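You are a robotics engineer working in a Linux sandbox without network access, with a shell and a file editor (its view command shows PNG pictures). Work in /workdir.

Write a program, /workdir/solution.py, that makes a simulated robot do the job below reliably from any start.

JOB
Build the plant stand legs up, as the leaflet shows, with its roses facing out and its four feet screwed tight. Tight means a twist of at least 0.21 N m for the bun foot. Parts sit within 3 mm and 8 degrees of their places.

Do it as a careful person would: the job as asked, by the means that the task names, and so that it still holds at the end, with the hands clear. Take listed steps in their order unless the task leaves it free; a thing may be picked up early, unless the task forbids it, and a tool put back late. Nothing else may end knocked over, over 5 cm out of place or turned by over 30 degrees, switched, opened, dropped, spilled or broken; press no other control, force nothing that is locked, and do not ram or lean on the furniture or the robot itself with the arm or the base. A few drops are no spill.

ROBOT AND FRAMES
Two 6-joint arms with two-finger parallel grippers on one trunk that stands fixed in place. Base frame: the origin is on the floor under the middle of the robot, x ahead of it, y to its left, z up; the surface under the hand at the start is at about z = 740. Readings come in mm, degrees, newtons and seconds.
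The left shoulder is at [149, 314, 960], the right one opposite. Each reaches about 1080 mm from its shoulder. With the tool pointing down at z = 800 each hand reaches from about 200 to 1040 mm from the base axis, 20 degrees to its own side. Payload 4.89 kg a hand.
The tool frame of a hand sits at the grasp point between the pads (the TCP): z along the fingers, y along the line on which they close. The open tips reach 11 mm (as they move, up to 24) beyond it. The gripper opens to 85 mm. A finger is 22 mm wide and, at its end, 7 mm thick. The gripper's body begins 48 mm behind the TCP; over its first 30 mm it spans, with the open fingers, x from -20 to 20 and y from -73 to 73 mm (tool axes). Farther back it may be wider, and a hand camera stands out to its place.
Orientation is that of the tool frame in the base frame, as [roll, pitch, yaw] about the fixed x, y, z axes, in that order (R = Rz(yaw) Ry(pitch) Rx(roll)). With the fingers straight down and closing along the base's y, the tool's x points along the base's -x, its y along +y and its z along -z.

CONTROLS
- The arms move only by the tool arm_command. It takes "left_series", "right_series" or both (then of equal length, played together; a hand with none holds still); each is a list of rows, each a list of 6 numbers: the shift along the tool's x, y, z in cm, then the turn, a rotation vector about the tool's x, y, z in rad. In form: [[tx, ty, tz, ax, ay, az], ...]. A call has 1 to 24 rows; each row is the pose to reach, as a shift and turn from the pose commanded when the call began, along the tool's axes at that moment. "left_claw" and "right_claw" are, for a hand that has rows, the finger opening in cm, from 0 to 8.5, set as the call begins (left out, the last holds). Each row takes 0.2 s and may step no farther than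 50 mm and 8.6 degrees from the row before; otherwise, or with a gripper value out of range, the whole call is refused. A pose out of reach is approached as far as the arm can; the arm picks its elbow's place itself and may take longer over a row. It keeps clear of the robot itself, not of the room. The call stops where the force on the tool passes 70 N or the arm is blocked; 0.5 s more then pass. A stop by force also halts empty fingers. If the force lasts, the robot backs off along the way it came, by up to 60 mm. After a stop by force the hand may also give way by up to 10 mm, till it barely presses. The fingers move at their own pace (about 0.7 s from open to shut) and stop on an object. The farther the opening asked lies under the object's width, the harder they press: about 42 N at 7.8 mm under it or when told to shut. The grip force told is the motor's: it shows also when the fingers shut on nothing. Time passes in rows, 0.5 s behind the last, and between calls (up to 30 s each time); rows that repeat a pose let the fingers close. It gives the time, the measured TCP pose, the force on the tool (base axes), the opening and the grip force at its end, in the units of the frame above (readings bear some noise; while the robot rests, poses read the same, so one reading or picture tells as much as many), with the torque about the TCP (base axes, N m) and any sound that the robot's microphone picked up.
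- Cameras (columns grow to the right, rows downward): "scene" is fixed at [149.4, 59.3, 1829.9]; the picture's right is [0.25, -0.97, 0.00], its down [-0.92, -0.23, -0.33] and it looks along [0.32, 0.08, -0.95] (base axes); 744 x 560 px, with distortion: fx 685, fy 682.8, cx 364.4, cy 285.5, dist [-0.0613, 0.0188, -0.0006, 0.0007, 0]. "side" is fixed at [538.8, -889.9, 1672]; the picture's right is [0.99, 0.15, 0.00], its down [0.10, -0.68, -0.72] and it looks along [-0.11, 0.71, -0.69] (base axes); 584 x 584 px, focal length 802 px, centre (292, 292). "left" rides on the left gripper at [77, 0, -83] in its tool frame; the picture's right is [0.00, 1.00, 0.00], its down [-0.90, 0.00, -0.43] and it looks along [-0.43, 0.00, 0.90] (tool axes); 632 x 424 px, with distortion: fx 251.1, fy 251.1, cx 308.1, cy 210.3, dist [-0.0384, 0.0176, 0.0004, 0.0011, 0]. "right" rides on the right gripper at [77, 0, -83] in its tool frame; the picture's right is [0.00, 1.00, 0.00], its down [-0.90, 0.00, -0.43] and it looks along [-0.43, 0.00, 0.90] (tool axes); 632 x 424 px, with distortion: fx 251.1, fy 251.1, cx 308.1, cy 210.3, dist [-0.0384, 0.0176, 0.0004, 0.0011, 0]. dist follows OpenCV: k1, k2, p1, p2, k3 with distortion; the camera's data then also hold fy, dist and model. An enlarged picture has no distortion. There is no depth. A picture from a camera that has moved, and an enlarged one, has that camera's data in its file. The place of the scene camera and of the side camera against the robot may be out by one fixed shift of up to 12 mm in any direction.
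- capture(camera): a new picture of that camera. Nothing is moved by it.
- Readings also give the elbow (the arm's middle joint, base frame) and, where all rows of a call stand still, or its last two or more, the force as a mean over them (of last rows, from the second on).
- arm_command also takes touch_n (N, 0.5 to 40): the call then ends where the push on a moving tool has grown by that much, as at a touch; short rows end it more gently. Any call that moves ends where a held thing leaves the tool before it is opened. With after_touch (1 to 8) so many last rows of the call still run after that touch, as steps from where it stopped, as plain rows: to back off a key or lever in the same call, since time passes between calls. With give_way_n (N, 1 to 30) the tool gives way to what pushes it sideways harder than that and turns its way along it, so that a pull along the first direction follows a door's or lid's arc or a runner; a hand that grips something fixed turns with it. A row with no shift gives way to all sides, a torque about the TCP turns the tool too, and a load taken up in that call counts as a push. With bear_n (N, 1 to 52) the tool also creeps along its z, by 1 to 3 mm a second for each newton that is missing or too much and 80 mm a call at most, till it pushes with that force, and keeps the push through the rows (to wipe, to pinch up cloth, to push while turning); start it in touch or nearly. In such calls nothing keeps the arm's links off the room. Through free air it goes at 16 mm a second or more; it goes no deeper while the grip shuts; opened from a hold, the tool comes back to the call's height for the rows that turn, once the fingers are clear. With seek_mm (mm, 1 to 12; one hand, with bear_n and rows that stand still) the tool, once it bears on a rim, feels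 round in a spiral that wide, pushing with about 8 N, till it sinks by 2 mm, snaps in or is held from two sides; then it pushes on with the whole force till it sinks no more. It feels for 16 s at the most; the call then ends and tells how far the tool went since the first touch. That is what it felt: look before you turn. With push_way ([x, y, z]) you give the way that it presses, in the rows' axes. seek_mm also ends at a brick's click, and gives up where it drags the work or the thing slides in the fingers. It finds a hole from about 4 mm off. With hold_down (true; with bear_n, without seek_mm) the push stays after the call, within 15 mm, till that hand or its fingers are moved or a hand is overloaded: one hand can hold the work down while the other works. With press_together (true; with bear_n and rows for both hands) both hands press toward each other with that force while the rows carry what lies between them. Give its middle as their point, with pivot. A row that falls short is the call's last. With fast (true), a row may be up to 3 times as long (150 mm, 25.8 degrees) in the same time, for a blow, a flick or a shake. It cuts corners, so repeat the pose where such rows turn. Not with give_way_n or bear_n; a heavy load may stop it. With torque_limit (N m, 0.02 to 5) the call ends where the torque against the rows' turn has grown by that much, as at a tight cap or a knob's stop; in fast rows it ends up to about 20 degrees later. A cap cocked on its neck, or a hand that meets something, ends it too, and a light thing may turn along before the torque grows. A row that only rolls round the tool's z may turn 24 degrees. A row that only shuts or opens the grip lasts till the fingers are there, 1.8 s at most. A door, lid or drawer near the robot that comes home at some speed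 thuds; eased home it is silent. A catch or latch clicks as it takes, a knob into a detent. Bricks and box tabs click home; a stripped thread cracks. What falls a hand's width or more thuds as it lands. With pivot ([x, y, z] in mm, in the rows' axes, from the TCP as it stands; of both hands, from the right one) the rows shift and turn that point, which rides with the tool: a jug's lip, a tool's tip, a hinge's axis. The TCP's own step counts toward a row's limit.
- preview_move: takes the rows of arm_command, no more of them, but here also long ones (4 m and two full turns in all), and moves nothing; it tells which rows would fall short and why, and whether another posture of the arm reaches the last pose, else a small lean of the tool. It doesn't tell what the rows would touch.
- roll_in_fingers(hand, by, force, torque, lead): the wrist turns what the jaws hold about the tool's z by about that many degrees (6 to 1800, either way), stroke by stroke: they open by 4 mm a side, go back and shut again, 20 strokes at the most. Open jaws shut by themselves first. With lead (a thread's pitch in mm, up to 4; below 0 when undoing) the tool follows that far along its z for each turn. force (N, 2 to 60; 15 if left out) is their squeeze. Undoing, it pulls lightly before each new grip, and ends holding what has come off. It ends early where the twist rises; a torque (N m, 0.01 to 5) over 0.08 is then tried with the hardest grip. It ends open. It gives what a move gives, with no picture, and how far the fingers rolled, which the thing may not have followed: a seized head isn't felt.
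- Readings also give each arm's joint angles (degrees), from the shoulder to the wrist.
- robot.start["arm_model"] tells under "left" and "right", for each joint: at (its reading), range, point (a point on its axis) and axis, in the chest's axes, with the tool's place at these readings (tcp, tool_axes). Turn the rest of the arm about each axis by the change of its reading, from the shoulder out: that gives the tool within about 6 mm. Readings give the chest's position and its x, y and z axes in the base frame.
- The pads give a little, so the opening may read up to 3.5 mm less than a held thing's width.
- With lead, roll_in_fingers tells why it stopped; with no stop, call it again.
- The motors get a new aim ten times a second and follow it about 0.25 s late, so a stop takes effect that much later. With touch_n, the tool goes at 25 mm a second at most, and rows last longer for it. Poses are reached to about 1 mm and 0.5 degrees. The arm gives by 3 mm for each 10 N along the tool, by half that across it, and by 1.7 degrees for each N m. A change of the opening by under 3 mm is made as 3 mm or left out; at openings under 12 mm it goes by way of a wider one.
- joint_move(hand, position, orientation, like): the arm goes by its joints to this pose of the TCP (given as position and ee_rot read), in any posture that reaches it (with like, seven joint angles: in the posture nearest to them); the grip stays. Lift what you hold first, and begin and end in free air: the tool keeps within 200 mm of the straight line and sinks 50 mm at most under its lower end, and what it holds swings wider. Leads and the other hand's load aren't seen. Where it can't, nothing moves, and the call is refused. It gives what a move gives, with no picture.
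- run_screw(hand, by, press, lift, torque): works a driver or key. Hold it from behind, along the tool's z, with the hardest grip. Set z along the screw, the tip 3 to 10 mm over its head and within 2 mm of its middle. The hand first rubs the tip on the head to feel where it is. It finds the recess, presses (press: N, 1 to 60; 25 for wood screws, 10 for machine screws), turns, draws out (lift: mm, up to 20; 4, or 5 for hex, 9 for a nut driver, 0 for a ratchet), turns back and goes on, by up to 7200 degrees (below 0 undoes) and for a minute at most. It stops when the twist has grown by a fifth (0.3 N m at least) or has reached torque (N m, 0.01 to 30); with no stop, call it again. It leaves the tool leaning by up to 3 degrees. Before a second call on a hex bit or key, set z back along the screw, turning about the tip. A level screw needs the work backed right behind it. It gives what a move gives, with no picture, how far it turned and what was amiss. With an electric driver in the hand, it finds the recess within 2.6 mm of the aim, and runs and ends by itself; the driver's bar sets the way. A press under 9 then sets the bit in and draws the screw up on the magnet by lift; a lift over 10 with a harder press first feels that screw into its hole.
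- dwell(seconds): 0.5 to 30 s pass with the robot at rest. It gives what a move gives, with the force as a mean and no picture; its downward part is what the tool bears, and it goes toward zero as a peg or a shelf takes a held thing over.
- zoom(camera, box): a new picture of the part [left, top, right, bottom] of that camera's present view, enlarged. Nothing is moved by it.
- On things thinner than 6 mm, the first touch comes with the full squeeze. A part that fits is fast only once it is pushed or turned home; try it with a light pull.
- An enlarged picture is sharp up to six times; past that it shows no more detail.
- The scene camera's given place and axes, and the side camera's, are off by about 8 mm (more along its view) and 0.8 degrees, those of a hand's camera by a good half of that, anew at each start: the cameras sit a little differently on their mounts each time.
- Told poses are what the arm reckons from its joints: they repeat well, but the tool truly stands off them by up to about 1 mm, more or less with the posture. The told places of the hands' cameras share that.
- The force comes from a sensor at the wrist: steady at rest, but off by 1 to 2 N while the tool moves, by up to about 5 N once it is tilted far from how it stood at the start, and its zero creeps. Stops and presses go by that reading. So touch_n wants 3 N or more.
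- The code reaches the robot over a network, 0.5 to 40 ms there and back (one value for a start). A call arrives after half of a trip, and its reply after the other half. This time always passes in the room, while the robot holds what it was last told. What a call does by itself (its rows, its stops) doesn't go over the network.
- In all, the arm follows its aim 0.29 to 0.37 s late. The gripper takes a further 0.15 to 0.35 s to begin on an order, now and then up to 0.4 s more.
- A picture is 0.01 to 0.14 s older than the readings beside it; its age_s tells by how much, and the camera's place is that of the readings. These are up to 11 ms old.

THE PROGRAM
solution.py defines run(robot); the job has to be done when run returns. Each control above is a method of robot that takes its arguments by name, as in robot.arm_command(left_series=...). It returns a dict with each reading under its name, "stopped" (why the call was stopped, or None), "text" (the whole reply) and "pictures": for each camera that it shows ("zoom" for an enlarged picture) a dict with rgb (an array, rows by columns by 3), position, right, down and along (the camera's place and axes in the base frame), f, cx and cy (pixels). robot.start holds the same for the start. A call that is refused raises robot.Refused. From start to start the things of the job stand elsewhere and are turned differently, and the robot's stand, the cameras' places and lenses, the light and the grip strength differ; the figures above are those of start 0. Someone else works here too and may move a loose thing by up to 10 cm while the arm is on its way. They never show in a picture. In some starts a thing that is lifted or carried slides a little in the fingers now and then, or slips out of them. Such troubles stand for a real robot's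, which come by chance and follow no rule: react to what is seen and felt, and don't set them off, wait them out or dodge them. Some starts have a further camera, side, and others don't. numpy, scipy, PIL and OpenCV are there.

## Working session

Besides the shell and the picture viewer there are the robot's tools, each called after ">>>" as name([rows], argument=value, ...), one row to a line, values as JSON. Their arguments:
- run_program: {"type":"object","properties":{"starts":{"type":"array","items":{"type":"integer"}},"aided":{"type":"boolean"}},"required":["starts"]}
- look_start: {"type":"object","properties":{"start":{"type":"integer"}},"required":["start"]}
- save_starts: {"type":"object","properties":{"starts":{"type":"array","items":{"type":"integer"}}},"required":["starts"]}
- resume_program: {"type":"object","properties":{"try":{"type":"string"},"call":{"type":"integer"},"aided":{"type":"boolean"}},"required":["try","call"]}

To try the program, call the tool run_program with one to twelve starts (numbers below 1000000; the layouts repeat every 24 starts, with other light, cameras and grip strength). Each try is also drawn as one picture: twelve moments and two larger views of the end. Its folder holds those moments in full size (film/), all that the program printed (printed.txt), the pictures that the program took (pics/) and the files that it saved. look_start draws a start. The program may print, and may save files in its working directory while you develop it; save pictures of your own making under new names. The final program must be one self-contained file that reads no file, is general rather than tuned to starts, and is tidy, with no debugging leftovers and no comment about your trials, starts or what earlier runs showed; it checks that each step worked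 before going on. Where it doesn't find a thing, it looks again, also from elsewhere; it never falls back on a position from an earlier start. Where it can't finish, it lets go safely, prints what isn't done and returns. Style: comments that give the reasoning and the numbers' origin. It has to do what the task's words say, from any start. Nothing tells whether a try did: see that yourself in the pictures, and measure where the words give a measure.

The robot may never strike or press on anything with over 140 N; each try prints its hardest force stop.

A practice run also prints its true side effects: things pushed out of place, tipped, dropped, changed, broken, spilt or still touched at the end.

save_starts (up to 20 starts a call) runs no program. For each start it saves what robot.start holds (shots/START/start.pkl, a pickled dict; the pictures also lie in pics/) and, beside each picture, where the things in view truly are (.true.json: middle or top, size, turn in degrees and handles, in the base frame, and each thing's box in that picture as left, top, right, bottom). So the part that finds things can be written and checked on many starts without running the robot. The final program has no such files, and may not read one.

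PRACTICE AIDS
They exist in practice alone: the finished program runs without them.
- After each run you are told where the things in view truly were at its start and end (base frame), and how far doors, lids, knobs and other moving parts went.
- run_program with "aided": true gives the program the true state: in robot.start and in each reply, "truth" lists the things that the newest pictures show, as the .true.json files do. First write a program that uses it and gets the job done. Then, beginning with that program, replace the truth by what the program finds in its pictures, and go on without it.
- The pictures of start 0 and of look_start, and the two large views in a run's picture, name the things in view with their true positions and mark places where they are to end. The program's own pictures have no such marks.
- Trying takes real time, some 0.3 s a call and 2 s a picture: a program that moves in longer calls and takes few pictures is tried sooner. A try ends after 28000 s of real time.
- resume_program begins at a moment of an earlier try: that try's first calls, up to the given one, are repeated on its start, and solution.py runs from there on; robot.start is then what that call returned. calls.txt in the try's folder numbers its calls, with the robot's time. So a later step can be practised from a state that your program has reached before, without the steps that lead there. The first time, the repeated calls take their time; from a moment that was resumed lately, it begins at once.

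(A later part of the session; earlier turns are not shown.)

View /workdir/pics/m.png

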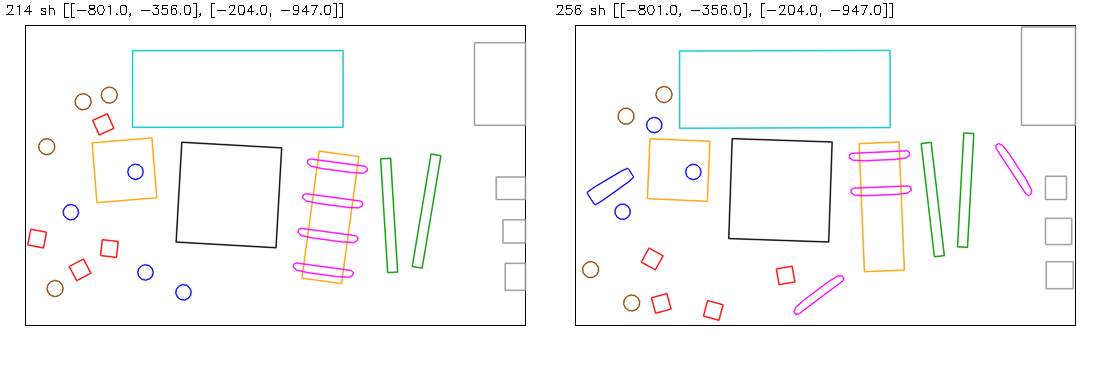

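>>> run_program(starts=[104,107,108,110,111,112,113,114,115,116,117,118])

```text
start 104: the program ran to its end; ended at 1753 s after 799 calls; force stops 0; side effects: none; picture: runs/041_start104/film.png
truly, at the start (base frame, mm): stand top middle [692.0, 179.0, 828.0], turned 174.0 degrees; corner block middle [537.0, 276.0, 760.0], turned 137.0 degrees; rose apron middle [559.0, -54.0, 760.0], turned 91.0 degrees; turned leg middle [602.0, 421.0, 787.0], turned 16.0 degrees; corner block middle [864.0, 512.0, 760.0], turned 15.0 degrees; rose apron middle [675.0, -10.0, 766.0], turned -90.0 degrees; turned leg middle [676.0, 375.0, 787.0], turned -136.0 degrees; corner block middle [545.0, 147.0, 760.0], turned 7.0 degrees; rose apron middle [745.0, -10.0, 766.0], turned -90.0 degrees; turned leg middle [621.0, 531.0, 787.0], turned 116.0 degrees; corner block middle [655.0, 440.0, 760.0], turned -3.0 degrees; rose apron middle [923.0, -67.0, 760.0], turned 172.0 degrees; turned leg middle [919.0, 491.0, 787.0], turned -102.0 degrees; cross rail middle [738.0, -124.0, 746.0], turned -8.0 degrees; cross rail middle [783.0, -211.0, 746.0], turned 19.0 degrees; bun foot middle [567.0, 340.0, 753.0], turned -40.0 degrees
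truly, at the end (base frame, mm): stand top middle [692.0, 180.0, 828.0], turned 173.0 degrees; corner block middle [630.0, 261.0, 776.0], turned -97.0 degrees; rose apron middle [683.0, 107.0, 776.0], turned -7.0 degrees; turned leg middle [755.0, 100.0, 843.0], turned -21.0 degrees; corner block middle [611.0, 117.0, 776.0], turned -7.0 degrees; rose apron middle [619.0, 188.0, 776.0], turned -97.0 degrees; turned leg middle [630.0, 260.0, 843.0], turned -149.0 degrees; corner block middle [774.0, 243.0, 776.0], turned 173.0 degrees; rose apron middle [703.0, 254.0, 776.0], turned 173.0 degrees; turned leg middle [774.0, 242.0, 843.0], turned 36.0 degrees; corner block middle [755.0, 99.0, 776.0], turned 83.0 degrees; rose apron middle [766.0, 172.0, 776.0], turned 83.0 degrees; turned leg middle [613.0, 117.0, 843.0], turned 143.0 degrees; cross rail middle [693.0, 180.0, 897.0], turned -52.0 degrees; cross rail middle [693.0, 180.0, 897.0], turned 38.0 degrees; bun foot middle [612.0, 117.0, 916.0], turned -75.0 degrees
the corner block has not stayed where it was put
the bun foot is no longer where it was
The stand is built and its feet are tight.

start 107: the program ran to its end; ended at 1538 s after 744 calls; force stops 0; side effects: none; picture: runs/041_start107/film.png
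truly, at the start (base frame, mm): stand top middle [733.0, 226.0, 828.0], turned -92.0 degrees; corner block middle [532.0, 414.0, 760.0], turned 129.0 degrees; rose apron middle [551.0, 153.0, 760.0], turned 62.0 degrees; turned leg middle [735.0, 553.0, 787.0], turned 7.0 degrees; corner block middle [587.0, 274.0, 760.0], turned -101.0 degrees; rose apron middle [782.0, -218.0, 760.0], turned 68.0 degrees; turned leg middle [815.0, 561.0, 787.0], turned 55.0 degrees; corner block middle [579.0, 331.0, 760.0], turned -162.0 degrees; rose apron middle [754.0, 27.0, 766.0], turned -92.0 degrees; turned leg middle [689.0, 438.0, 787.0], turned -62.0 degrees; corner block middle [588.0, 411.0, 760.0], turned 167.0 degrees; rose apron middle [824.0, 24.0, 766.0], turned -92.0 degrees; turned leg middle [659.0, 367.0, 787.0], turned -115.0 degrees; cross rail middle [685.0, -79.0, 746.0], turned 2.0 degrees; cross rail middle [712.0, -126.0, 746.0], turned 0.0 degrees; bun foot middle [562.0, 514.0, 753.0], turned 134.0 degrees
truly, at the end (base frame, mm): stand top middle [731.0, 228.0, 828.0], turned -93.0 degrees; corner block middle [661.0, 303.0, 776.0], turned -92.0 degrees; rose apron middle [728.0, 153.0, 776.0], turned -2.0 degrees; turned leg middle [655.0, 159.0, 843.0], turned 65.0 degrees; corner block middle [656.0, 159.0, 776.0], turned -6.0 degrees; rose apron middle [804.0, 225.0, 776.0], turned 87.0 degrees; turned leg middle [806.0, 297.0, 843.0], turned -6.0 degrees; corner block middle [806.0, 297.0, 776.0], turned 177.0 degrees; rose apron middle [657.0, 231.0, 776.0], turned -92.0 degrees; turned leg middle [662.0, 303.0, 843.0], turned -72.0 degrees; corner block middle [799.0, 152.0, 776.0], turned 89.0 degrees; rose apron middle [733.0, 302.0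, 776.0], turned 178.0 degrees; turned leg middle [799.0, 153.0, 843.0], turned -100.0 degrees; cross rail middle [730.0, 229.0, 897.0], turned 133.0 degrees; cross rail middle [731.0, 229.0, 897.0], turned 42.0 degrees; bun foot middle [656.0, 160.0, 916.0], turned 82.0 degrees
The stand is built and its feet are tight.

start 108: the program ran to its end; ended at 1181 s after 610 calls; force stops 0; side effects: none; picture: runs/041_start108/film.png
truly, at the start (base frame, mm): stand top middle [735.0, 386.0, 828.0], turned -79.0 degrees; corner block middle [596.0, 619.0, 760.0], turned 72.0 degrees; rose apron middle [569.0, 418.0, 760.0], turned 108.0 degrees; turned leg middle [906.0, 628.0, 787.0], turned 78.0 degrees; corner block middle [539.0, 531.0, 760.0], turned 16.0 degrees; rose apron middle [698.0, 182.0, 766.0], turned -96.0 degrees; turned leg middle [660.0, 686.0, 787.0], turned -135.0 degrees; corner block middle [580.0, 271.0, 760.0], turned -168.0 degrees; rose apron middle [694.0, -32.0, 760.0], turned -11.0 degrees; turned leg middle [720.0, 690.0, 787.0], turned 152.0 degrees; corner block middle [814.0, 731.0, 760.0], turned 176.0 degrees; rose apron middle [837.0, 168.0, 766.0], turned -96.0 degrees; turned leg middle [669.0, 616.0, 787.0], turned -60.0 degrees; cross rail middle [726.0, 66.0, 746.0], turned 1.0 degrees; cross rail middle [776.0, 24.0, 746.0], turned 3.0 degrees; bun foot middle [530.0, 626.0, 753.0], turned 32.0 degrees
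truly, at the end (base frame, mm): stand top middle [735.0, 386.0, 828.0], turned -79.0 degrees; corner block middle [650.0, 442.0, 776.0], turned -79.0 degrees; rose apron middle [721.0, 458.0, 776.0], turned -168.0 degrees; turned leg middle [868.0, 544.0, 755.0], turned 178.0 degrees; corner block middle [679.0, 300.0, 776.0], turned 12.0 degrees; rose apron middle [662.0, 372.0, 776.0], turned -78.0 degrees; turned leg middle [679.0, 302.0, 843.0], turned -174.0 degrees; corner block middle [821.0, 329.0, 776.0], turned 101.0 degrees; rose apron middle [749.0, 313.0, 776.0], turned 12.0 degrees; turned leg middle [650.0, 442.0, 843.0], turned 141.0 degrees; corner block middle [792.0, 471.0, 776.0], turned -168.0 degrees; rose apron middle [808.0, 400.0, 776.0], turned 102.0 degrees; turned leg middle [820.0, 330.0, 843.0], turned -83.0 degrees; cross rail middle [726.0, 66.0, 746.0], turned 1.0 degrees; cross rail middle [776.0, 24.0, 746.0], turned 3.0 degrees; bun foot middle [530.0, 626.0, 753.0], turned 32.0 degrees
the corner block is no longer where it was
the leg has slipped out of the fingers
no hand can get at a leg
no hand can get at a leg
no hand can get at a leg
no hand can get at a leg
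no hand can get at a leg
no hand can get at a leg
no hand can get at a leg
no hand can get at a leg
no hand can get at a leg
no hand can get at a leg
no hand can get at a leg
no hand can get at a leg
no hand can get at a leg
Not done; still to go on: 1 x leg, 1 x cross rail, 1 x cross rail, 4 x bun foot

start 110: the program ran to its end; ended at 1158 s after 355 calls; force stops 0; side effects: none; picture: runs/041_start110/film.png
truly, at the start (base frame, mm): stand top middle [764.0, 333.0, 828.0], turned -90.0 degrees; corner block middle [642.0, 478.0, 760.0], turned 35.0 degrees; rose apron middle [603.0, 141.0, 766.0], turned -92.0 degrees; turned leg middle [569.0, 621.0, 787.0], turned 79.0 degrees; corner block middle [561.0, 464.0, 760.0], turned -159.0 degrees; rose apron middle [673.0, 139.0, 766.0], turned -92.0 degrees; turned leg middle [591.0, 341.0, 787.0], turned -55.0 degrees; corner block middle [569.0, 259.0, 760.0], turned 133.0 degrees; rose apron middle [743.0, 137.0, 766.0], turned -92.0 degrees; turned leg middle [951.0, 696.0, 787.0], turned -53.0 degrees; corner block middle [720.0, 675.0, 760.0], turned 162.0 degrees; rose apron middle [813.0, 135.0, 766.0], turned -92.0 degrees; turned leg middle [875.0, 684.0, 787.0], turned -96.0 degrees; cross rail middle [747.0, 29.0, 746.0], turned -1.0 degrees; cross rail middle [646.0, -27.0, 746.0], turned 5.0 degrees; bun foot middle [627.0, 668.0, 753.0], turned 127.0 degrees
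truly, at the end (base frame, mm): stand top middle [764.0, 333.0, 828.0], turned -90.0 degrees; corner block middle [691.0, 261.0, 776.0], turned 1.0 degrees; rose apron middle [603.0, 141.0, 766.0], turned -92.0 degrees; turned leg middle [569.0, 621.0, 787.0], turned 79.0 degrees; corner block middle [692.0, 405.0, 776.0], turned -90.0 degrees; rose apron middle [673.0, 139.0, 766.0], turned -92.0 degrees; turned leg middle [591.0, 341.0, 787.0], turned -55.0 degrees; corner block middle [836.0, 262.0, 776.0], turned 89.0 degrees; rose apron middle [763.0, 260.0, 776.0], turned 0.0 degrees; turned leg middle [951.0, 696.0, 787.0], turned -53.0 degrees; corner block middle [835.0, 405.0, 776.0], turned 177.0 degrees; rose apron middle [813.0, 135.0, 766.0], turned -92.0 degrees; turned leg middle [875.0, 684.0, 787.0], turned -96.0 degrees; cross rail middle [747.0, 29.0, 746.0], turned -1.0 degrees; cross rail middle [646.0, -27.0, 746.0], turned 5.0 degrees; bun foot middle [627.0, 668.0, 753.0], turned 127.0 degrees
a apron doesn't sit as it should
the left hand stopped: stopped in row 20 (left hand): the force on the tool changed by as much as was asked; the commanded pose now lies on the row's line, as far along as the tool got
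the left hand stopped: stopped in row 19 (left hand): the force on the tool changed by as much as was asked; the commanded pose now lies on the row's line, as far along as the tool got
the left hand stopped: stopped in row 19 (left hand): the force on the tool changed by as much as was asked; the commanded pose now lies on the row's line, as far along as the tool got
the left hand stopped: stopped in row 19 (left hand): the force on the tool changed by as much as was asked; the commanded pose now lies on the row's line, as far along as the tool got
the left hand stopped: stopped in row 20 (left hand): the force on the tool changed by as much as was asked; the commanded pose now lies on the row's line, as far along as the tool got
the left hand stopped: stopped in row 19 (left hand): the force on the tool changed by as much as was asked; the commanded pose now lies on the row's line, as far along as the tool got
the left hand stopped: stopped in row 20 (left hand): the force on the tool changed by as much as was asked; the commanded pose now lies on the row's line, as far along as the tool got
the left hand stopped: stopped in row 20 (left hand): the force on the tool changed by as much as was asked; the commanded pose now lies on the row's line, as far along as the tool got
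Not done; still to go on: 4 x apron, 4 x leg, 1 x cross rail, 1 x cross rail, 4 x bun foot

start 111: the program ran to its end; ended at 1588 s after 763 calls; force stops 0; side effects: none; picture: runs/041_start111/film.png
truly, at the start (base frame, mm): stand top middle [737.0, 198.0, 828.0], turned -96.0 degrees; corner block middle [648.0, 422.0, 760.0], turned -92.0 degrees; rose apron middle [704.0, -285.0, 760.0], turned -7.0 degrees; turned leg middle [666.0, 500.0, 787.0], turned 30.0 degrees; corner block middle [562.0, 229.0, 760.0], turned -120.0 degrees; rose apron middle [686.0, -4.0, 766.0], turned -93.0 degrees; turned leg middle [540.0, 388.0, 787.0], turned -149.0 degrees; corner block middle [588.0, 173.0, 760.0], turned 84.0 degrees; rose apron middle [756.0, -8.0, 766.0], turned -93.0 degrees; turned leg middle [750.0, 517.0, 787.0], turned -88.0 degrees; corner block middle [940.0, 448.0, 760.0], turned -54.0 degrees; rose apron middle [826.0, -12.0, 766.0], turned -93.0 degrees; turned leg middle [587.0, 311.0, 787.0], turned -149.0 degrees; cross rail middle [770.0, -129.0, 746.0], turned -176.0 degrees; cross rail middle [790.0, -183.0, 746.0], turned 5.0 degrees; bun foot middle [648.0, 345.0, 753.0], turned 119.0 degrees
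truly, at the end (base frame, mm): stand top middle [736.0, 199.0, 828.0], turned -97.0 degrees; corner block middle [655.0, 135.0, 776.0], turned -6.0 degrees; rose apron middle [729.0, 125.0, 776.0], turned -7.0 degrees; turned leg middle [816.0, 261.0, 843.0], turned -49.0 degrees; corner block middle [817.0, 262.0, 776.0], turned 174.0 degrees; rose apron middle [662.0, 207.0, 776.0], turned -97.0 degrees; turned leg middle [673.0, 279.0, 843.0], turned -157.0 degrees; corner block middle [673.0, 279.0, 776.0], turned -97.0 degrees; rose apron middle [810.0, 190.0, 776.0], turned 83.0 degrees; turned leg middle [656.0, 135.0, 843.0], turned -58.0 degrees; corner block middle [800.0, 118.0, 776.0], turned 84.0 degrees; rose apron middle [746.0, 272.0, 776.0], turned 173.0 degrees; turned leg middle [800.0, 119.0, 843.0], turned -161.0 degrees; cross rail middle [736.0, 199.0, 897.0], turned 128.0 degrees; cross rail middle [736.0, 198.0, 897.0], turned 38.0 degrees; bun foot middle [656.0, 135.0, 916.0], turned 108.0 degrees
the bun foot has slipped out of the fingers
The stand is built and its feet are tight.

start 112: the program ran to its end; ended at 1420 s after 686 calls; force stops 0; side effects: none; picture: runs/041_start112/film.png
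truly, at the start (base frame, mm): stand top middle [685.0, 279.0, 828.0], turned -88.0 degrees; corner block middle [532.0, 452.0, 760.0], turned -99.0 degrees; rose apron middle [619.0, 99.0, 766.0], turned -95.0 degrees; turned leg middle [686.0, 508.0, 787.0], turned -145.0 degrees; corner block middle [586.0, 449.0, 760.0], turned 164.0 degrees; rose apron middle [530.0, 166.0, 760.0], turned 104.0 degrees; turned leg middle [966.0, 549.0, 787.0], turned -86.0 degrees; corner block middle [544.0, 356.0, 760.0], turned 144.0 degrees; rose apron middle [759.0, 87.0, 766.0], turned -95.0 degrees; turned leg middle [830.0, 405.0, 787.0], turned 68.0 degrees; corner block middle [689.0, 432.0, 760.0], turned -67.0 degrees; rose apron middle [772.0, -146.0, 760.0], turned 25.0 degrees; turned leg middle [616.0, 578.0, 787.0], turned 52.0 degrees; cross rail middle [755.0, -12.0, 746.0], turned -7.0 degrees; cross rail middle [704.0, -76.0, 746.0], turned -1.0 degrees; bun foot middle [783.0, 607.0, 753.0], turned 121.0 degrees
truly, at the end (base frame, mm): stand top middle [680.0, 285.0, 828.0], turned -85.0 degrees; corner block middle [602.0, 350.0, 776.0], turned -85.0 degrees; rose apron middle [606.0, 278.0, 776.0], turned -85.0 degrees; turned leg middle [757.0, 219.0, 843.0], turned -170.0 degrees; corner block middle [746.0, 363.0, 776.0], turned -172.0 degrees; rose apron middle [673.0, 358.0, 776.0], turned -175.0 degrees; turned leg middle [746.0, 362.0, 843.0], turned -118.0 degrees; corner block middle [613.0, 206.0, 776.0], turned 5.0 degrees; rose apron middle [754.0, 290.0, 776.0], turned 95.0 degrees; turned leg middle [601.0, 350.0, 843.0], turned 68.0 degrees; corner block middle [758.0, 219.0, 776.0], turned 93.0 degrees; rose apron middle [686.0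, 211.0, 776.0], turned 5.0 degrees; turned leg middle [614.0, 207.0, 843.0], turned 21.0 degrees; cross rail middle [679.0, 285.0, 897.0], turned -40.0 degrees; cross rail middle [679.0, 285.0, 897.0], turned 50.0 degrees; bun foot middle [745.0, 363.0, 916.0], turned 34.0 degrees
The stand is built and its feet are tight.

start 113: the program ran to its end; ended at 1655 s after 772 calls; force stops 0; side effects: none; picture: runs/041_start113/film.png
truly, at the start (base frame, mm): stand top middle [767.0, 180.0, 828.0], turned -88.0 degrees; corner block middle [923.0, 521.0, 760.0], turned 32.0 degrees; rose apron middle [558.0, 104.0, 760.0], turned 127.0 degrees; turned leg middle [803.0, 354.0, 796.0], turned 33.0 degrees; corner block middle [556.0, 420.0, 760.0], turned 174.0 degrees; rose apron middle [808.0, -287.0, 760.0], turned 33.0 degrees; turned leg middle [636.0, 386.0, 787.0], turned 90.0 degrees; corner block middle [601.0, 319.0, 760.0], turned -60.0 degrees; rose apron middle [765.0, -21.0, 766.0], turned -88.0 degrees; turned leg middle [600.0, 484.0, 787.0], turned -154.0 degrees; corner block middle [834.0, 529.0, 760.0], turned -107.0 degrees; rose apron middle [835.0, -18.0, 766.0], turned -88.0 degrees; turned leg middle [627.0, 257.0, 787.0], turned 166.0 degrees; cross rail middle [748.0, -124.0, 746.0], turned 7.0 degrees; cross rail middle [766.0, -190.0, 746.0], turned -3.0 degrees; bun foot middle [686.0, 327.0, 753.0], turned 177.0 degrees
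truly, at the end (base frame, mm): stand top middle [764.0, 184.0, 828.0], turned -90.0 degrees; corner block middle [692.0, 112.0, 776.0], turned -1.0 degrees; rose apron middle [764.0, 258.0, 776.0], turned -179.0 degrees; turned leg middle [836.0, 113.0, 843.0], turned 15.0 degrees; corner block middle [836.0, 113.0, 776.0], turned 90.0 degrees; rose apron middle [690.0, 183.0, 776.0], turned -89.0 degrees; turned leg middle [693.0, 112.0, 843.0], turned 60.0 degrees; corner block middle [691.0, 255.0, 776.0], turned -89.0 degrees; rose apron middle [764.0, 111.0, 776.0], turned 1.0 degrees; turned leg middle [691.0, 256.0, 843.0], turned 142.0 degrees; corner block middle [835.0, 257.0, 776.0], turned -180.0 degrees; rose apron middle [838.0, 186.0, 776.0], turned 90.0 degrees; turned leg middle [836.0, 257.0, 843.0], turned 153.0 degrees; cross rail middle [764.0, 184.0, 897.0], turned -45.0 degrees; cross rail middle [764.0, 184.0, 897.0], turned 45.0 degrees; bun foot middle [692.0, 256.0, 916.0], turned 158.0 degrees
The stand is built and its feet are tight.

start 114: the program ran to its end; ended at 1566 s after 728 calls; force stops 0; side effects: none; picture: runs/041_start114/film.png
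truly, at the start (base frame, mm): stand top middle [706.0, 188.0, 828.0], turned -86.0 degrees; corner block middle [528.0, 111.0, 760.0], turned -54.0 degrees; rose apron middle [555.0, -1.0, 766.0], turned -98.0 degrees; turned leg middle [546.0, 455.0, 787.0], turned 45.0 degrees; corner block middle [609.0, 533.0, 760.0], turned -166.0 degrees; rose apron middle [625.0, -10.0, 766.0], turned -98.0 degrees; turned leg middle [721.0, 521.0, 754.0], turned 175.0 degrees; corner block middle [540.0, 287.0, 760.0], turned -127.0 degrees; rose apron middle [694.0, -20.0, 766.0], turned -98.0 degrees; turned leg middle [517.0, 217.0, 787.0], turned -177.0 degrees; corner block middle [557.0, 375.0, 760.0], turned 69.0 degrees; rose apron middle [764.0, -29.0, 766.0], turned -98.0 degrees; turned leg middle [753.0, 375.0, 796.0], turned 21.0 degrees; cross rail middle [665.0, -133.0, 746.0], turned 4.0 degrees; cross rail middle [674.0, -208.0, 746.0], turned -9.0 degrees; bun foot middle [628.0, 391.0, 753.0], turned 106.0 degrees
truly, at the end (base frame, mm): stand top middle [704.0, 190.0, 828.0], turned -90.0 degrees; corner block middle [633.0, 117.0, 776.0], turned 0.0 degrees; rose apron middle [779.0, 190.0, 776.0], turned 91.0 degrees; turned leg middle [777.0, 118.0, 843.0], turned 13.0 degrees; corner block middle [632.0, 261.0, 776.0], turned -90.0 degrees; rose apron middle [704.0, 264.0, 776.0], turned -180.0 degrees; turned leg middle [633.0, 118.0, 843.0], turned 129.0 degrees; corner block middle [776.0, 262.0, 776.0], turned 178.0 degrees; rose apron middle [706.0, 116.0, 776.0], turned 1.0 degrees; turned leg middle [631.0, 261.0, 843.0], turned -171.0 degrees; corner block middle [778.0, 119.0, 776.0], turned 90.0 degrees; rose apron middle [631.0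, 189.0, 776.0], turned -89.0 degrees; turned leg middle [776.0, 262.0, 843.0], turned 9.0 degrees; cross rail middle [704.0, 190.0, 897.0], turned -45.0 degrees; cross rail middle [705.0, 189.0, 897.0], turned 45.0 degrees; bun foot middle [777.0, 118.0, 916.0], turned 38.0 degrees
The stand is built and its feet are tight.

start 115: the program ran to its end; ended at 1646 s after 796 calls; force stops 0; side effects: none; picture: runs/041_start115/film.png
truly, at the start (base frame, mm): stand top middle [714.0, 195.0, 828.0], turned -84.0 degrees; corner block middle [761.0, 556.0, 760.0], turned 148.0 degrees; rose apron middle [554.0, -29.0, 766.0], turned -90.0 degrees; turned leg middle [571.0, 406.0, 787.0], turned 67.0 degrees; corner block middle [629.0, 391.0, 760.0], turned -154.0 degrees; rose apron middle [801.0, -258.0, 760.0], turned 21.0 degrees; turned leg middle [818.0, 356.0, 796.0], turned -89.0 degrees; corner block middle [928.0, 388.0, 760.0], turned -158.0 degrees; rose apron middle [694.0, -29.0, 766.0], turned -90.0 degrees; turned leg middle [785.0, 400.0, 796.0], turned 2.0 degrees; corner block middle [899.0, 445.0, 760.0], turned -69.0 degrees; rose apron middle [556.0, 107.0, 760.0], turned -100.0 degrees; turned leg middle [558.0, 296.0, 787.0], turned 1.0 degrees; cross rail middle [690.0, -118.0, 746.0], turned 1.0 degrees; cross rail middle [660.0, -178.0, 746.0], turned -4.0 degrees; bun foot middle [666.0, 509.0, 753.0], turned -94.0 degrees
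truly, at the end (base frame, mm): stand top middle [711.0, 195.0, 828.0], turned -85.0 degrees; corner block middle [777.0, 272.0, 776.0], turned -175.0 degrees; rose apron middle [785.0, 201.0, 776.0], turned 95.0 degrees; turned leg middle [634.0, 260.0, 843.0], turned 54.0 degrees; corner block middle [633.0, 260.0, 776.0], turned -85.0 degrees; rose apron middle [638.0, 188.0, 776.0], turned -85.0 degrees; turned leg middle [790.0, 129.0, 843.0], turned -101.0 degrees; corner block middle [790.0, 129.0, 776.0], turned 95.0 degrees; rose apron middle [706.0, 268.0, 776.0], turned -175.0 degrees; turned leg middle [646.0, 117.0, 843.0], turned -18.0 degrees; corner block middle [645.0, 116.0, 776.0], turned 5.0 degrees; rose apron middle [718.0, 121.0, 776.0], turned 5.0 degrees; turned leg middle [777.0, 272.0, 843.0], turned 7.0 degrees; cross rail middle [711.0, 195.0, 897.0], turned -40.0 degrees; cross rail middle [712.0, 194.0, 897.0], turned -130.0 degrees; bun foot middle [646.0, 117.0, 916.0], turned -148.0 degrees
the apron has slid in the fingers
the apron has slid in the fingers
the bun foot is no longer where it was
The stand is built and its feet are tight.

start 116: the program ran to its end; ended at 1446 s after 728 calls; force stops 0; side effects: none; picture: runs/041_start116/film.png
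truly, at the start (base frame, mm): stand top middle [672.0, 290.0, 828.0], turned -90.0 degrees; corner block middle [582.0, 468.0, 760.0], turned -99.0 degrees; rose apron middle [763.0, -160.0, 760.0], turned 17.0 degrees; turned leg middle [768.0, 596.0, 787.0], turned 61.0 degrees; corner block middle [518.0, 518.0, 760.0], turned 1.0 degrees; rose apron middle [637.0, 90.0, 766.0], turned -95.0 degrees; turned leg middle [534.0, 650.0, 787.0], turned -71.0 degrees; corner block middle [486.0, 151.0, 760.0], turned -82.0 degrees; rose apron middle [707.0, 84.0, 766.0], turned -95.0 degrees; turned leg middle [785.0, 507.0, 796.0], turned -64.0 degrees; corner block middle [470.0, 426.0, 760.0], turned 60.0 degrees; rose apron middle [777.0, 78.0, 766.0], turned -95.0 degrees; turned leg middle [633.0, 479.0, 787.0], turned 3.0 degrees; cross rail middle [645.0, -18.0, 746.0], turned 2.0 degrees; cross rail middle [702.0, -93.0, 746.0], turned 6.0 degrees; bun foot middle [545.0, 586.0, 753.0], turned -67.0 degrees
truly, at the end (base frame, mm): stand top middle [667.0, 293.0, 828.0], turned -90.0 degrees; corner block middle [740.0, 365.0, 776.0], turned 178.0 degrees; rose apron middle [669.0, 219.0, 776.0], turned 0.0 degrees; turned leg middle [595.0, 364.0, 843.0], turned 7.0 degrees; corner block middle [596.0, 220.0, 776.0], turned 0.0 degrees; rose apron middle [742.0, 293.0, 776.0], turned 91.0 degrees; turned leg middle [596.0, 220.0, 843.0], turned -170.0 degrees; corner block middle [596.0, 365.0, 776.0], turned -93.0 degrees; rose apron middle [594.0, 292.0, 776.0], turned -90.0 degrees; turned leg middle [740.0, 365.0, 843.0], turned -76.0 degrees; corner block middle [740.0, 220.0, 776.0], turned 89.0 degrees; rose apron middle [668.0, 367.0, 776.0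], turned -179.0 degrees; turned leg middle [740.0, 221.0, 843.0], turned -15.0 degrees; cross rail middle [667.0, 293.0, 897.0], turned 45.0 degrees; cross rail middle [667.0, 293.0, 897.0], turned -45.0 degrees; bun foot middle [596.0, 220.0, 916.0], turned -145.0 degrees
the apron has slid in the fingers
The stand is built and its feet are tight.

start 117: the program ran to its end; ended at 1853 s after 920 calls; force stops 0; side effects: none; picture: runs/041_start117/film.png
truly, at the start (base frame, mm): stand top middle [472.0, 240.0, 828.0], turned -90.0 degrees; corner block middle [391.0, 446.0, 760.0], turned -16.0 degrees; rose apron middle [305.0, 23.0, 760.0], turned 82.0 degrees; turned leg middle [604.0, 197.0, 787.0], turned -161.0 degrees; corner block middle [339.0, 272.0, 760.0], turned -177.0 degrees; rose apron middle [450.0, 22.0, 766.0], turned -81.0 degrees; turned leg middle [351.0, 381.0, 787.0], turned 117.0 degrees; corner block middle [286.0, 126.0, 760.0], turned -64.0 degrees; rose apron middle [520.0, 33.0, 766.0], turned -81.0 degrees; turned leg middle [299.0, 600.0, 787.0], turned 112.0 degrees; corner block middle [324.0, 526.0, 760.0], turned -124.0 degrees; rose apron middle [589.0, 44.0, 766.0], turned -81.0 degrees; turned leg middle [282.0, 243.0, 787.0], turned 153.0 degrees; cross rail middle [391.0, -76.0, 746.0], turned -2.0 degrees; cross rail middle [402.0, -158.0, 746.0], turned 5.0 degrees; bun foot middle [483.0, 566.0, 753.0], turned 83.0 degrees
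truly, at the end (base frame, mm): stand top middle [478.0, 248.0, 828.0], turned -88.0 degrees; corner block middle [405.0, 319.0, 776.0], turned -89.0 degrees; rose apron middle [477.0, 323.0, 776.0], turned -178.0 degrees; turned leg middle [548.0, 323.0, 843.0], turned -147.0 degrees; corner block middle [553.0, 178.0, 776.0], turned 92.0 degrees; rose apron middle [553.0, 250.0, 776.0], turned 91.0 degrees; turned leg middle [552.0, 178.0, 843.0], turned 76.0 degrees; corner block middle [409.0, 175.0, 776.0], turned 0.0 degrees; rose apron middle [482.0, 174.0, 776.0], turned 1.0 degrees; turned leg middle [404.0, 318.0, 843.0], turned 145.0 degrees; corner block middle [549.0, 323.0, 776.0], turned -177.0 degrees; rose apron middle [405.0, 248.0, 776.0], turned -88.0 degrees; turned leg middle [409.0, 175.0, 843.0], turned 155.0 degrees; cross rail middle [479.0, 249.0, 897.0], turned 136.0 degrees; cross rail middle [478.0, 249.0, 897.0], turned -134.0 degrees; bun foot middle [548.0, 322.0, 916.0], turned 109.0 degrees
the corner block is no longer where it was
the apron has slipped out of the fingers
the right arm stopped on its way: fell short
the apron has slid in the fingers
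the apron has slid in the fingers
the apron has not stayed where it was put
the apron has slid in the fingers
the apron has slid in the fingers
the cross rail has slipped out of the fingers
The stand is built and its feet are tight.

start 118: the program ran to its end; ended at 1557 s after 724 calls; force stops 0; side effects: none; picture: runs/041_start118/film.png
truly, at the start (base frame, mm): stand top middle [722.0, 340.0, 828.0], turned -90.0 degrees; corner block middle [561.0, 711.0, 760.0], turned -58.0 degrees; rose apron middle [607.0, 112.0, 766.0], turned -77.0 degrees; turned leg middle [602.0, 656.0, 787.0], turned -84.0 degrees; corner block middle [556.0, 470.0, 760.0], turned -75.0 degrees; rose apron middle [675.0, 128.0, 766.0], turned -77.0 degrees; turned leg middle [897.0, 599.0, 787.0], turned -8.0 degrees; corner block middle [542.0, 538.0, 760.0], turned 18.0 degrees; rose apron middle [723.0, -93.0, 760.0], turned 35.0 degrees; turned leg middle [661.0, 627.0, 787.0], turned -125.0 degrees; corner block middle [559.0, 257.0, 760.0], turned 40.0 degrees; rose apron middle [811.0, 160.0, 766.0], turned -77.0 degrees; turned leg middle [857.0, 393.0, 787.0], turned 17.0 degrees; cross rail middle [639.0, 19.0, 746.0], turned 4.0 degrees; cross rail middle [712.0, -26.0, 746.0], turned 0.0 degrees; bun foot middle [567.0, 356.0, 753.0], turned -67.0 degrees
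truly, at the end (base frame, mm): stand top middle [725.0, 345.0, 828.0], turned -103.0 degrees; corner block middle [779.0, 258.0, 776.0], turned 76.0 degrees; rose apron middle [743.0, 417.0, 776.0], turned 167.0 degrees; turned leg middle [638.0, 291.0, 843.0], turned -133.0 degrees; corner block middle [671.0, 432.0, 776.0], turned -102.0 degrees; rose apron middle [797.0, 328.0, 776.0], turned 77.0 degrees; turned leg middle [812.0, 399.0, 843.0], turned -32.0 degrees; corner block middle [639.0, 292.0, 776.0], turned -13.0 degrees; rose apron middle [709.0, 274.0, 776.0], turned -13.0 degrees; turned leg middle [670.0, 431.0, 843.0], turned -167.0 degrees; corner block middle [812.0, 400.0, 776.0], turned 167.0 degrees; rose apron middle [654.0, 362.0, 776.0], turned -102.0 degrees; turned leg middle [779.0, 259.0, 843.0], turned -14.0 degrees; cross rail middle [725.0, 345.0, 897.0], turned -148.0 degrees; cross rail middle [725.0, 345.0, 897.0], turned -58.0 degrees; bun foot middle [671.0, 431.0, 916.0], turned -74.0 degrees
The stand is built and its feet are tight.
```

View /workdir/runs/041_start108/film.png

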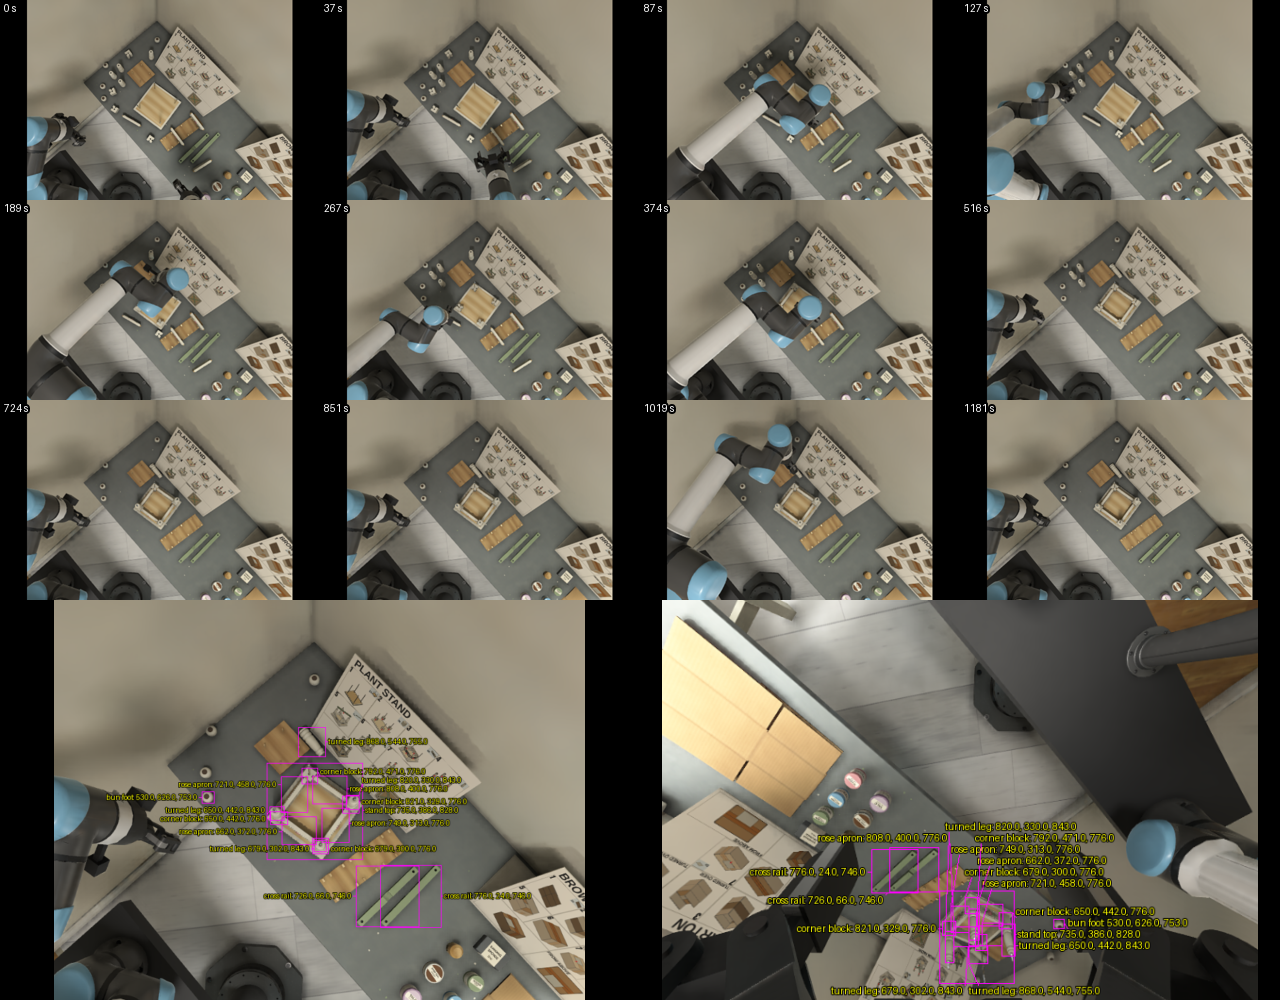

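```bash
cd /workdir; sed -n '1,400p' runs/041_start110/calls.txt | awk '{print substr($0,1,110)}' | sed -n '150,262p'; ls runs/041_start110/pics | wc -l; ls dev
```

```text
150 236.8 s arm_command
151 236.8 s zoom
152 237.7 s arm_command
153 240.7 s arm_command
154 242.1 s arm_command
155 242.9 s arm_command
156 245.1 s arm_command
157 245.2 s zoom
158 250.1 s arm_command
159 250.1 s zoom
160 250.2 s zoom
161 250.2 s zoom
162 250.3 s capture
163 250.4 s zoom
164 250.4 s zoom
165 251.8 s arm_command
166 253.8 s arm_command
167 255.8 s arm_command
168 256.6 s arm_command
169 257.6 s arm_command
170 258.4 s arm_command
171 259.5 s arm_command
172 260.3 s arm_command
173 261.3 s arm_command
174 262.3 s dwell
175 263.3 s dwell
176 264.3 s dwell
177 266.7 s arm_command
178 267.7 s dwell
179 268.8 s dwell
180 269.8 s dwell
181 270.8 s arm_command
182 272.0 s arm_command
183 273.2 s arm_command
184 274.0 s arm_command
185 275.2 s arm_command
186 276.0 s arm_command
187 277.4 s arm_command
188 278.2 s arm_command
189 283.2 s arm_command
190 284.4 s arm_command
191 286.4 s arm_command
192 286.4 s capture
193 286.6 s zoom
194 291.5 s arm_command
195 292.0 s zoom
196 292.1 s zoom
197 292.1 s zoom
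198 292.1 s zoom
199 292.2 s zoom
200 292.2 s zoom
201 292.2 s zoom
202 292.3 s zoom
203 292.3 s zoom
204 326.9 s arm_command
205 326.9 s zoom
206 327.8 s arm_command
207 332.3 s arm_command
208 335.3 s arm_command
209 340.2 s arm_command
210 340.7 s zoom
211 340.7 s zoom
212 340.8 s zoom
213 340.8 s zoom
214 340.8 s zoom
215 340.9 s zoom
216 340.9 s zoom
217 340.9 s zoom
218 341.0 s zoom
219 375.6 s arm_command
220 375.6 s zoom
221 406.6 s arm_command
222 406.6 s zoom
223 437.6 s arm_command
224 437.6 s zoom
225 438.5 s arm_command
226 442.9 s arm_command
227 445.9 s arm_command
228 450.8 s arm_command
229 451.3 s zoom
230 451.3 s zoom
231 451.4 s zoom
232 451.4 s zoom
233 451.4 s zoom
234 451.5 s zoom
235 451.5 s zoom
236 451.6 s zoom
237 451.6 s zoom
238 486.2 s arm_command
239 486.2 s zoom
240 487.1 s arm_command
241 491.4 s arm_command
242 494.4 s arm_command
243 499.4 s arm_command
244 499.9 s zoom
245 499.9 s zoom
246 500.0 s zoom
247 500.0 s zoom
248 500.1 s zoom
249 500.1 s zoom
250 500.1 s zoom
251 500.2 s zoom
252 500.2 s zoom
253 534.8 s arm_command
254 534.8 s zoom
255 565.9 s arm_command
256 565.9 s zoom
257 596.9 s arm_command
258 596.9 s zoom
259 597.8 s arm_command
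260 602.2 s arm_command
261 605.2 s arm_command
262 610.2 s arm_command
330
basic.py
brief.py
build.py
dry.py
dry2.py
ends.py
fuzz.py
helper.py
lib.py
mont.py
novel.py
plan_pic.py
probe_mosaic.py
raw.py
show.py
state.py
trace.py
tumble.py
```

```bash
cd /workdir; cat dev/mont.py | head -30; ls runs/041_start110/pics | grep png | sed -n '72,100p' | tr '\n' ' '; cat src/80_crew.py
```

```text
import sys,glob
from PIL import Image, ImageDraw
import os
out=sys.argv[1]; cols=int(sys.argv[2]); sc=float(sys.argv[3]); fs=sys.argv[4:]
ims=[Image.open(f).convert('RGB') for f in fs]
w=int(max(i.width for i in ims)*sc); h=int(max(i.height for i in ims)*sc)
M=Image.new('RGB',(w*cols,h*((len(ims)+cols-1)//cols)))
for k,(i,f) in enumerate(zip(ims,fs)):
    i=i.resize((int(i.width*sc),int(i.height*sc)),Image.LANCZOS); ImageDraw.Draw(i).text((3,3),os.path.basename(f),fill=(255,0,0))
    M.paste(i,((k%cols)*w,(k//cols)*h))
M.save(out)
242_zoom.png 243_zoom.png 244_zoom.png 245_zoom.png 246_zoom.png 247_zoom.png 248_zoom.png 249_zoom.png 250_zoom.png 253_zoom.png 256_zoom.png 259_zoom.png 264_zoom.png 265_zoom.png 266_zoom.png 267_zoom.png 268_zoom.png 269_zoom.png 270_zoom.png 271_zoom.png 272_zoom.png 275_zoom.png 280_zoom.png 281_zoom.png 282_zoom.png 283_zoom.png 284_zoom.png 285_zoom.png 286_zoom.png 

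# ---------------------------------------------------------------- getting about and looking

def other_hand(hand):
    return HANDS[hand == "left"]


class Crew:
    """Moves the two arms round the site and keeps the picture of it up to date."""

    def __init__(self, robot):
        self.rig = Rig(robot)
        self.site = Site(find_bench(self.rig.lenses["scene"]), self.rig.loads)
        eye, arms = self.rig.lenses["scene"].eye, self.rig.arms
        self.rests = {hand: rest_poses(arms[hand], arms[other_hand(hand)], self.site.bench, eye) for hand in HANDS}
        self.parked = {hand: False for hand in HANDS}

    def _room(self, hand, other_arm):
        return Room(self.rig.arms[hand], self.site.solids(), other_arm)

    def _skin(self, hand, opening):
        skin = hand_skin(round(max(opening or 0, self.rig.opening(hand)) / 4) * 4)
        if hand in self.site.loads:
            # Leave room for the part to slide down in the fingers on the way.
            load = self.site.loads[hand]
            points = apply(load.seated, load.part.kind.skin)
            skin = np.vstack([skin, points, points - 15 * self.rig.pose(hand)[2, :3]])
        return skin

    def look(self, camera, T=None, bounds=None, border=8.0):
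        """A new picture: the whole view, or enlarged round a box at pose T."""
        return self.rig.look(camera, None if T is None else apply(T, corners(bounds + [[-border], [border]])))

    def park(self, hand, keep_off=NO_ARM):
        """Take an arm to its best resting pose, of those that leave most room to these balls."""
        room, skin = self._room(hand, self.rig.balls(other_hand(hand))), self._skin(hand, None)
        free = [(T, q) for T, q in self.rests[hand] if room.gaps(q[None], skin).min() >= 8]
        free.sort(key=lambda rest: -min(ball_gap(room.arm.place(rest[1])[1][:, 6::2], keep_off)[0] // 25, 4))
        for thorough, (T, q) in itertools.chain(((False, rest) for rest in free[:16]), ((True, rest) for rest in free[:2])):
            way = room.route(self.rig.joints(hand), q, skin, thorough)
            if way:
                if apart(T, self.rig.pose(hand))[0] > 5:
                    self.rig.follow(hand, way, T)
                self.parked[hand] = True
                return
        raise Trouble(f"the {hand} arm finds no way to a resting pose")

    def travel(self, hand, goal, opening=None, below=0.0):
        """Take a hand to a pose; the other arm makes way, also for a descent by `below` from there."""
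        def gap_to(balls):
            return ball_gap(rig.balls(other)[None], balls.reshape(-1, 4))[0]

        rig, other, arm, skin = self.rig, other_hand(hand), self.rig.arms[hand], self._skin(hand, opening)
        if not self.parked[other]:
            self.park(other)
        q, lowest = arm.solve(goal), arm.solve(raised(goal, -below))
        way = q is not None and self._room(hand, NO_ARM).route(rig.joints(hand), q, skin)
        if way:
            marks = way + [q if lowest is None else lowest]
            swept = arm.place(np.vstack([np.linspace(a, b, 7) for a, b in zip(marks, marks[1:])]), skin)[1][:, 6:]
            if gap_to(swept) < 50:
                self.park(other, swept[:, ::2].reshape(-1, 4))
            if gap_to(swept) < 30:
                way = gap_to(swept[-7:]) > 20 and self._room(hand, rig.balls(other)).route(rig.joints(hand), q, skin)
        if not way:
            raise Trouble(f"the {hand} arm finds no way")
        self.parked[hand] = False
        rig.follow(hand, way, goal, opening)

    def viewpoints(self, hand, point, distances, leans):
        """Tool poses, free and in reach, from which the hand's camera looks at a point."""
        room, skin = self._room(hand, NO_ARM), hand_skin(85)
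        poses = []
        for distance, lean, side in itertools.product(distances, leans, range(0, 360, 30)):
            T = hand_pose((0, 0, 0), side, lean)
            T = shift(*point - apply(T @ self.rig.seats[hand], [0, 0, distance])) @ T
            q = room.arm.solve(T)
            if q is not None and abs(q[5]) < 130 and room.gaps(q[None], skin).min() > 15:
                poses.append(T)
        return poses

    def views_round(self, hand, poses, count, T, bounds):
        """Pictures of a box at pose T, from some of these tool poses that differ as much as possible."""
        chosen = sorted(poses, key=lambda U: apart(U, self.rig.pose(hand))[1])[:1]
        while len(chosen) < min(count, len(poses)):
            chosen.append(max(poses, key=lambda U: min(apart(U, V)[1] + apart(U, V)[0] / 20 for V in chosen)))
        for tool in sorted(chosen, key=lambda U: self.rig.arms[hand].solve(U)[5]):
            self.travel(hand, tool, 85)
            yield self.look(hand, T, bounds, 35)

    def _views_of_stand(self, hand):
        middle = self.site.stand.pose[:3, 3] + [0, 0, 60]
        poses = self.viewpoints(hand, middle, (330,), (-15, 0, 20))
        if len(poses) < 6:
            poses += self.viewpoints(hand, middle, (330, 420, 520), (10, 30))
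        return self.views_round(hand, poses, 4, self.site.stand.pose, STAND.bounds)

    def calibrate(self):
        """Find the top, and with it how the three cameras truly sit."""
        rig, site = self.rig, self.site
        for hand in HANDS[::-1]:
            self.park(hand)
        whole = rig.look("scene")
        site.bench = find_bench(whole)
        site.clutter = [(UNKNOWN, site.bench, 10.0)]
        site.things = [find_top(whole, site.bench)]
        if site.stand.support < TOP.least:
            raise Trouble("the stand's top is not to be seen")
        views = [self.look("scene", site.stand.pose, STAND.bounds, 20)]
        views += [view for hand in HANDS for view in self._views_of_stand(hand)]
        height = TABLE_HEIGHT
        # The second round starts from the first one's mounts, and so takes in views that were fitted amiss.
        for reaches, least in (((32, 10, 4), 0.7), ((6,), 0.55)):
            seen = {}
            for view in views:
                T, view.slack = site.stand.pose, np.eye(4)
                for reach in reaches:
                    T, support = fit([view], STAND, T, spreads([15, 15, 8 if view is views[0] else 4], [0.5, 0.5, 1.5]), reach)
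                if support > least:
                    seen[view] = T
            by_hand = [T for view, T in seen.items() if view.camera in HANDS]
            if len(by_hand) < 2:
                raise Trouble("the hands' cameras don't find the stand's top")
            # Start from one common pose of the top; what a view disagrees by goes over into its camera's mount.
            things = [[STAND, shift(*np.mean(by_hand, 0)[:2, 3], height) @ turn("z", heading(by_hand[0][:3, 0]))]]
            for view, T in seen.items():
                view.slack = inverse(view.pose) @ things[0][1] @ inverse(T) @ view.pose
            doubts = {view.camera: spreads([4 if view.camera in HANDS else 12] * 3, [0.6] * 3) for view in seen}
            height = adjust_mounts(list(seen), things, rig.mounts, doubts, height)
            site.stand.pose = things[0][1]
        bench = raised(find_bench(whole), height - TABLE_HEIGHT)
        site.bench = fit([whole], BENCH, bench, lying_freedom(3, 0.3), 4, frame=bench @ shift(300, -400))[0]
        site.doubt = 0.0

    def find_stand_again(self, view):
        """Follow the stand if it has been moved."""
        site = self.site
        before = site.stand.pose
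        for start in (lambda: before, lambda: find_top(view, site.bench).pose):
            T = start()
            yaw = heading(before[:3, 0])
            site.move_stand(shift(*T[:2, 3], before[2, 3]) @ turn("z", yaw + wrap(heading(T[:3, 0]) - yaw, 90)))
            T, support = fit([view], STAND, site.stand.pose, lying_freedom(5, 3), 8, site.screens(site.stand))
            if support > TOP.least:
                site.move_stand(T)
                return
        site.move_stand(before)

    def survey(self, tumbled):
        """Look over the bench from above, and with the hands' cameras where something is still missing."""
        site = self.site
        for hand in HANDS:
            self.park(hand)
        view = self.rig.mosaic(np.vstack([kit_area(site.bench), kit_area(site.bench, z=100)]))
        self.find_stand_again(view)
        top = site.take_in(view, tumbled)
        site.seen, site.clutter = top.seen, find_clutter(top)
        if site.wanted():
            # A missing part may stand anywhere, so keep over the height of a leg, and higher over the stand.
            site.clutter += [(Shape(hidden=[box(0, BENCH_DEPTH, -KIT_WIDTH, 0, 0, LEG_HEIGHT + 10)]), site.bench, 5.0),
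                             (Shape(hidden=[box(-110, 110, -110, 110, 0, ROD_TIP + 35)]), site.stand.pose, 5.0)]
            try:
                self.search(top)
            finally:
                for part in site.loose(*PARTS):
                    top.blank(part)
                site.clutter = find_clutter(top)
        if not site.wanted():
            site.lost_at.clear()

    def inspect(self, point, count):
        """Views of a place on the bench from several sides, laid flat, till no part is missing any more."""
        site = self.site
        options = {hand: self.viewpoints(hand, point + 30 * UP, (330, 420), (0, 18) if count > 1 else (-15, 0)) for hand in HANDS}
        hand = max(HANDS, key=lambda h: len(options[h]) - 4 * self.parked[h])
        tops = []
        for view in self.views_round(hand, options[hand], count, shift(*point), box(-130, 130, -130, 130, 0, 60)):
            tops.append(site.take_in(view, True))
            site.seen |= tops[-1].seen
            if not site.wanted():
                break
        return tops

    def search(self, overhead):
        """Look for missing parts with the hands' cameras: near where they were lost, then all over, hidden places first."""
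        site = self.site
        cells = grid(np.array([120.0, 300.0, 480.0]), np.arange(-880.0, 0, 190)).reshape(-1, 3)
        unseen = cv2.blur(np.float32(~site.seen), (130, 130))[tuple(np.int32((cells[:, :2] - TopView.ORIGIN) / TopView.CELL).T)]
        unvisited = list(apply(site.bench, cells[np.argsort(-np.round(unseen, 1), kind="stable")]))
        suspects, checked = [], []
        for start in site.lost_at[::-1]:
            near = [p for p in overhead.suspects(site.wanted()) + [site.stand.pose[:3, 3]] if norm((p - start)[:2]) < 350]
            suspects += sorted(near, key=lambda p: norm(p - start)) + [np.r_[start[:2], site.bench[2, 3]]]
        while site.wanted() and (suspects or unvisited):
            if not suspects:
                suspects = [p for top in self.inspect(unvisited.pop(0), 1) for p in top.suspects(site.wanted())]
                continue
            point = suspects.pop(0)
            if len(checked) < 8 and all(norm(point - p) > 60 for p in checked):
                checked.append(point)
                tops = self.inspect(point, 4)
                if len(tops) > 1:
                    site.take_in_askew([overhead] + tops, point)
```

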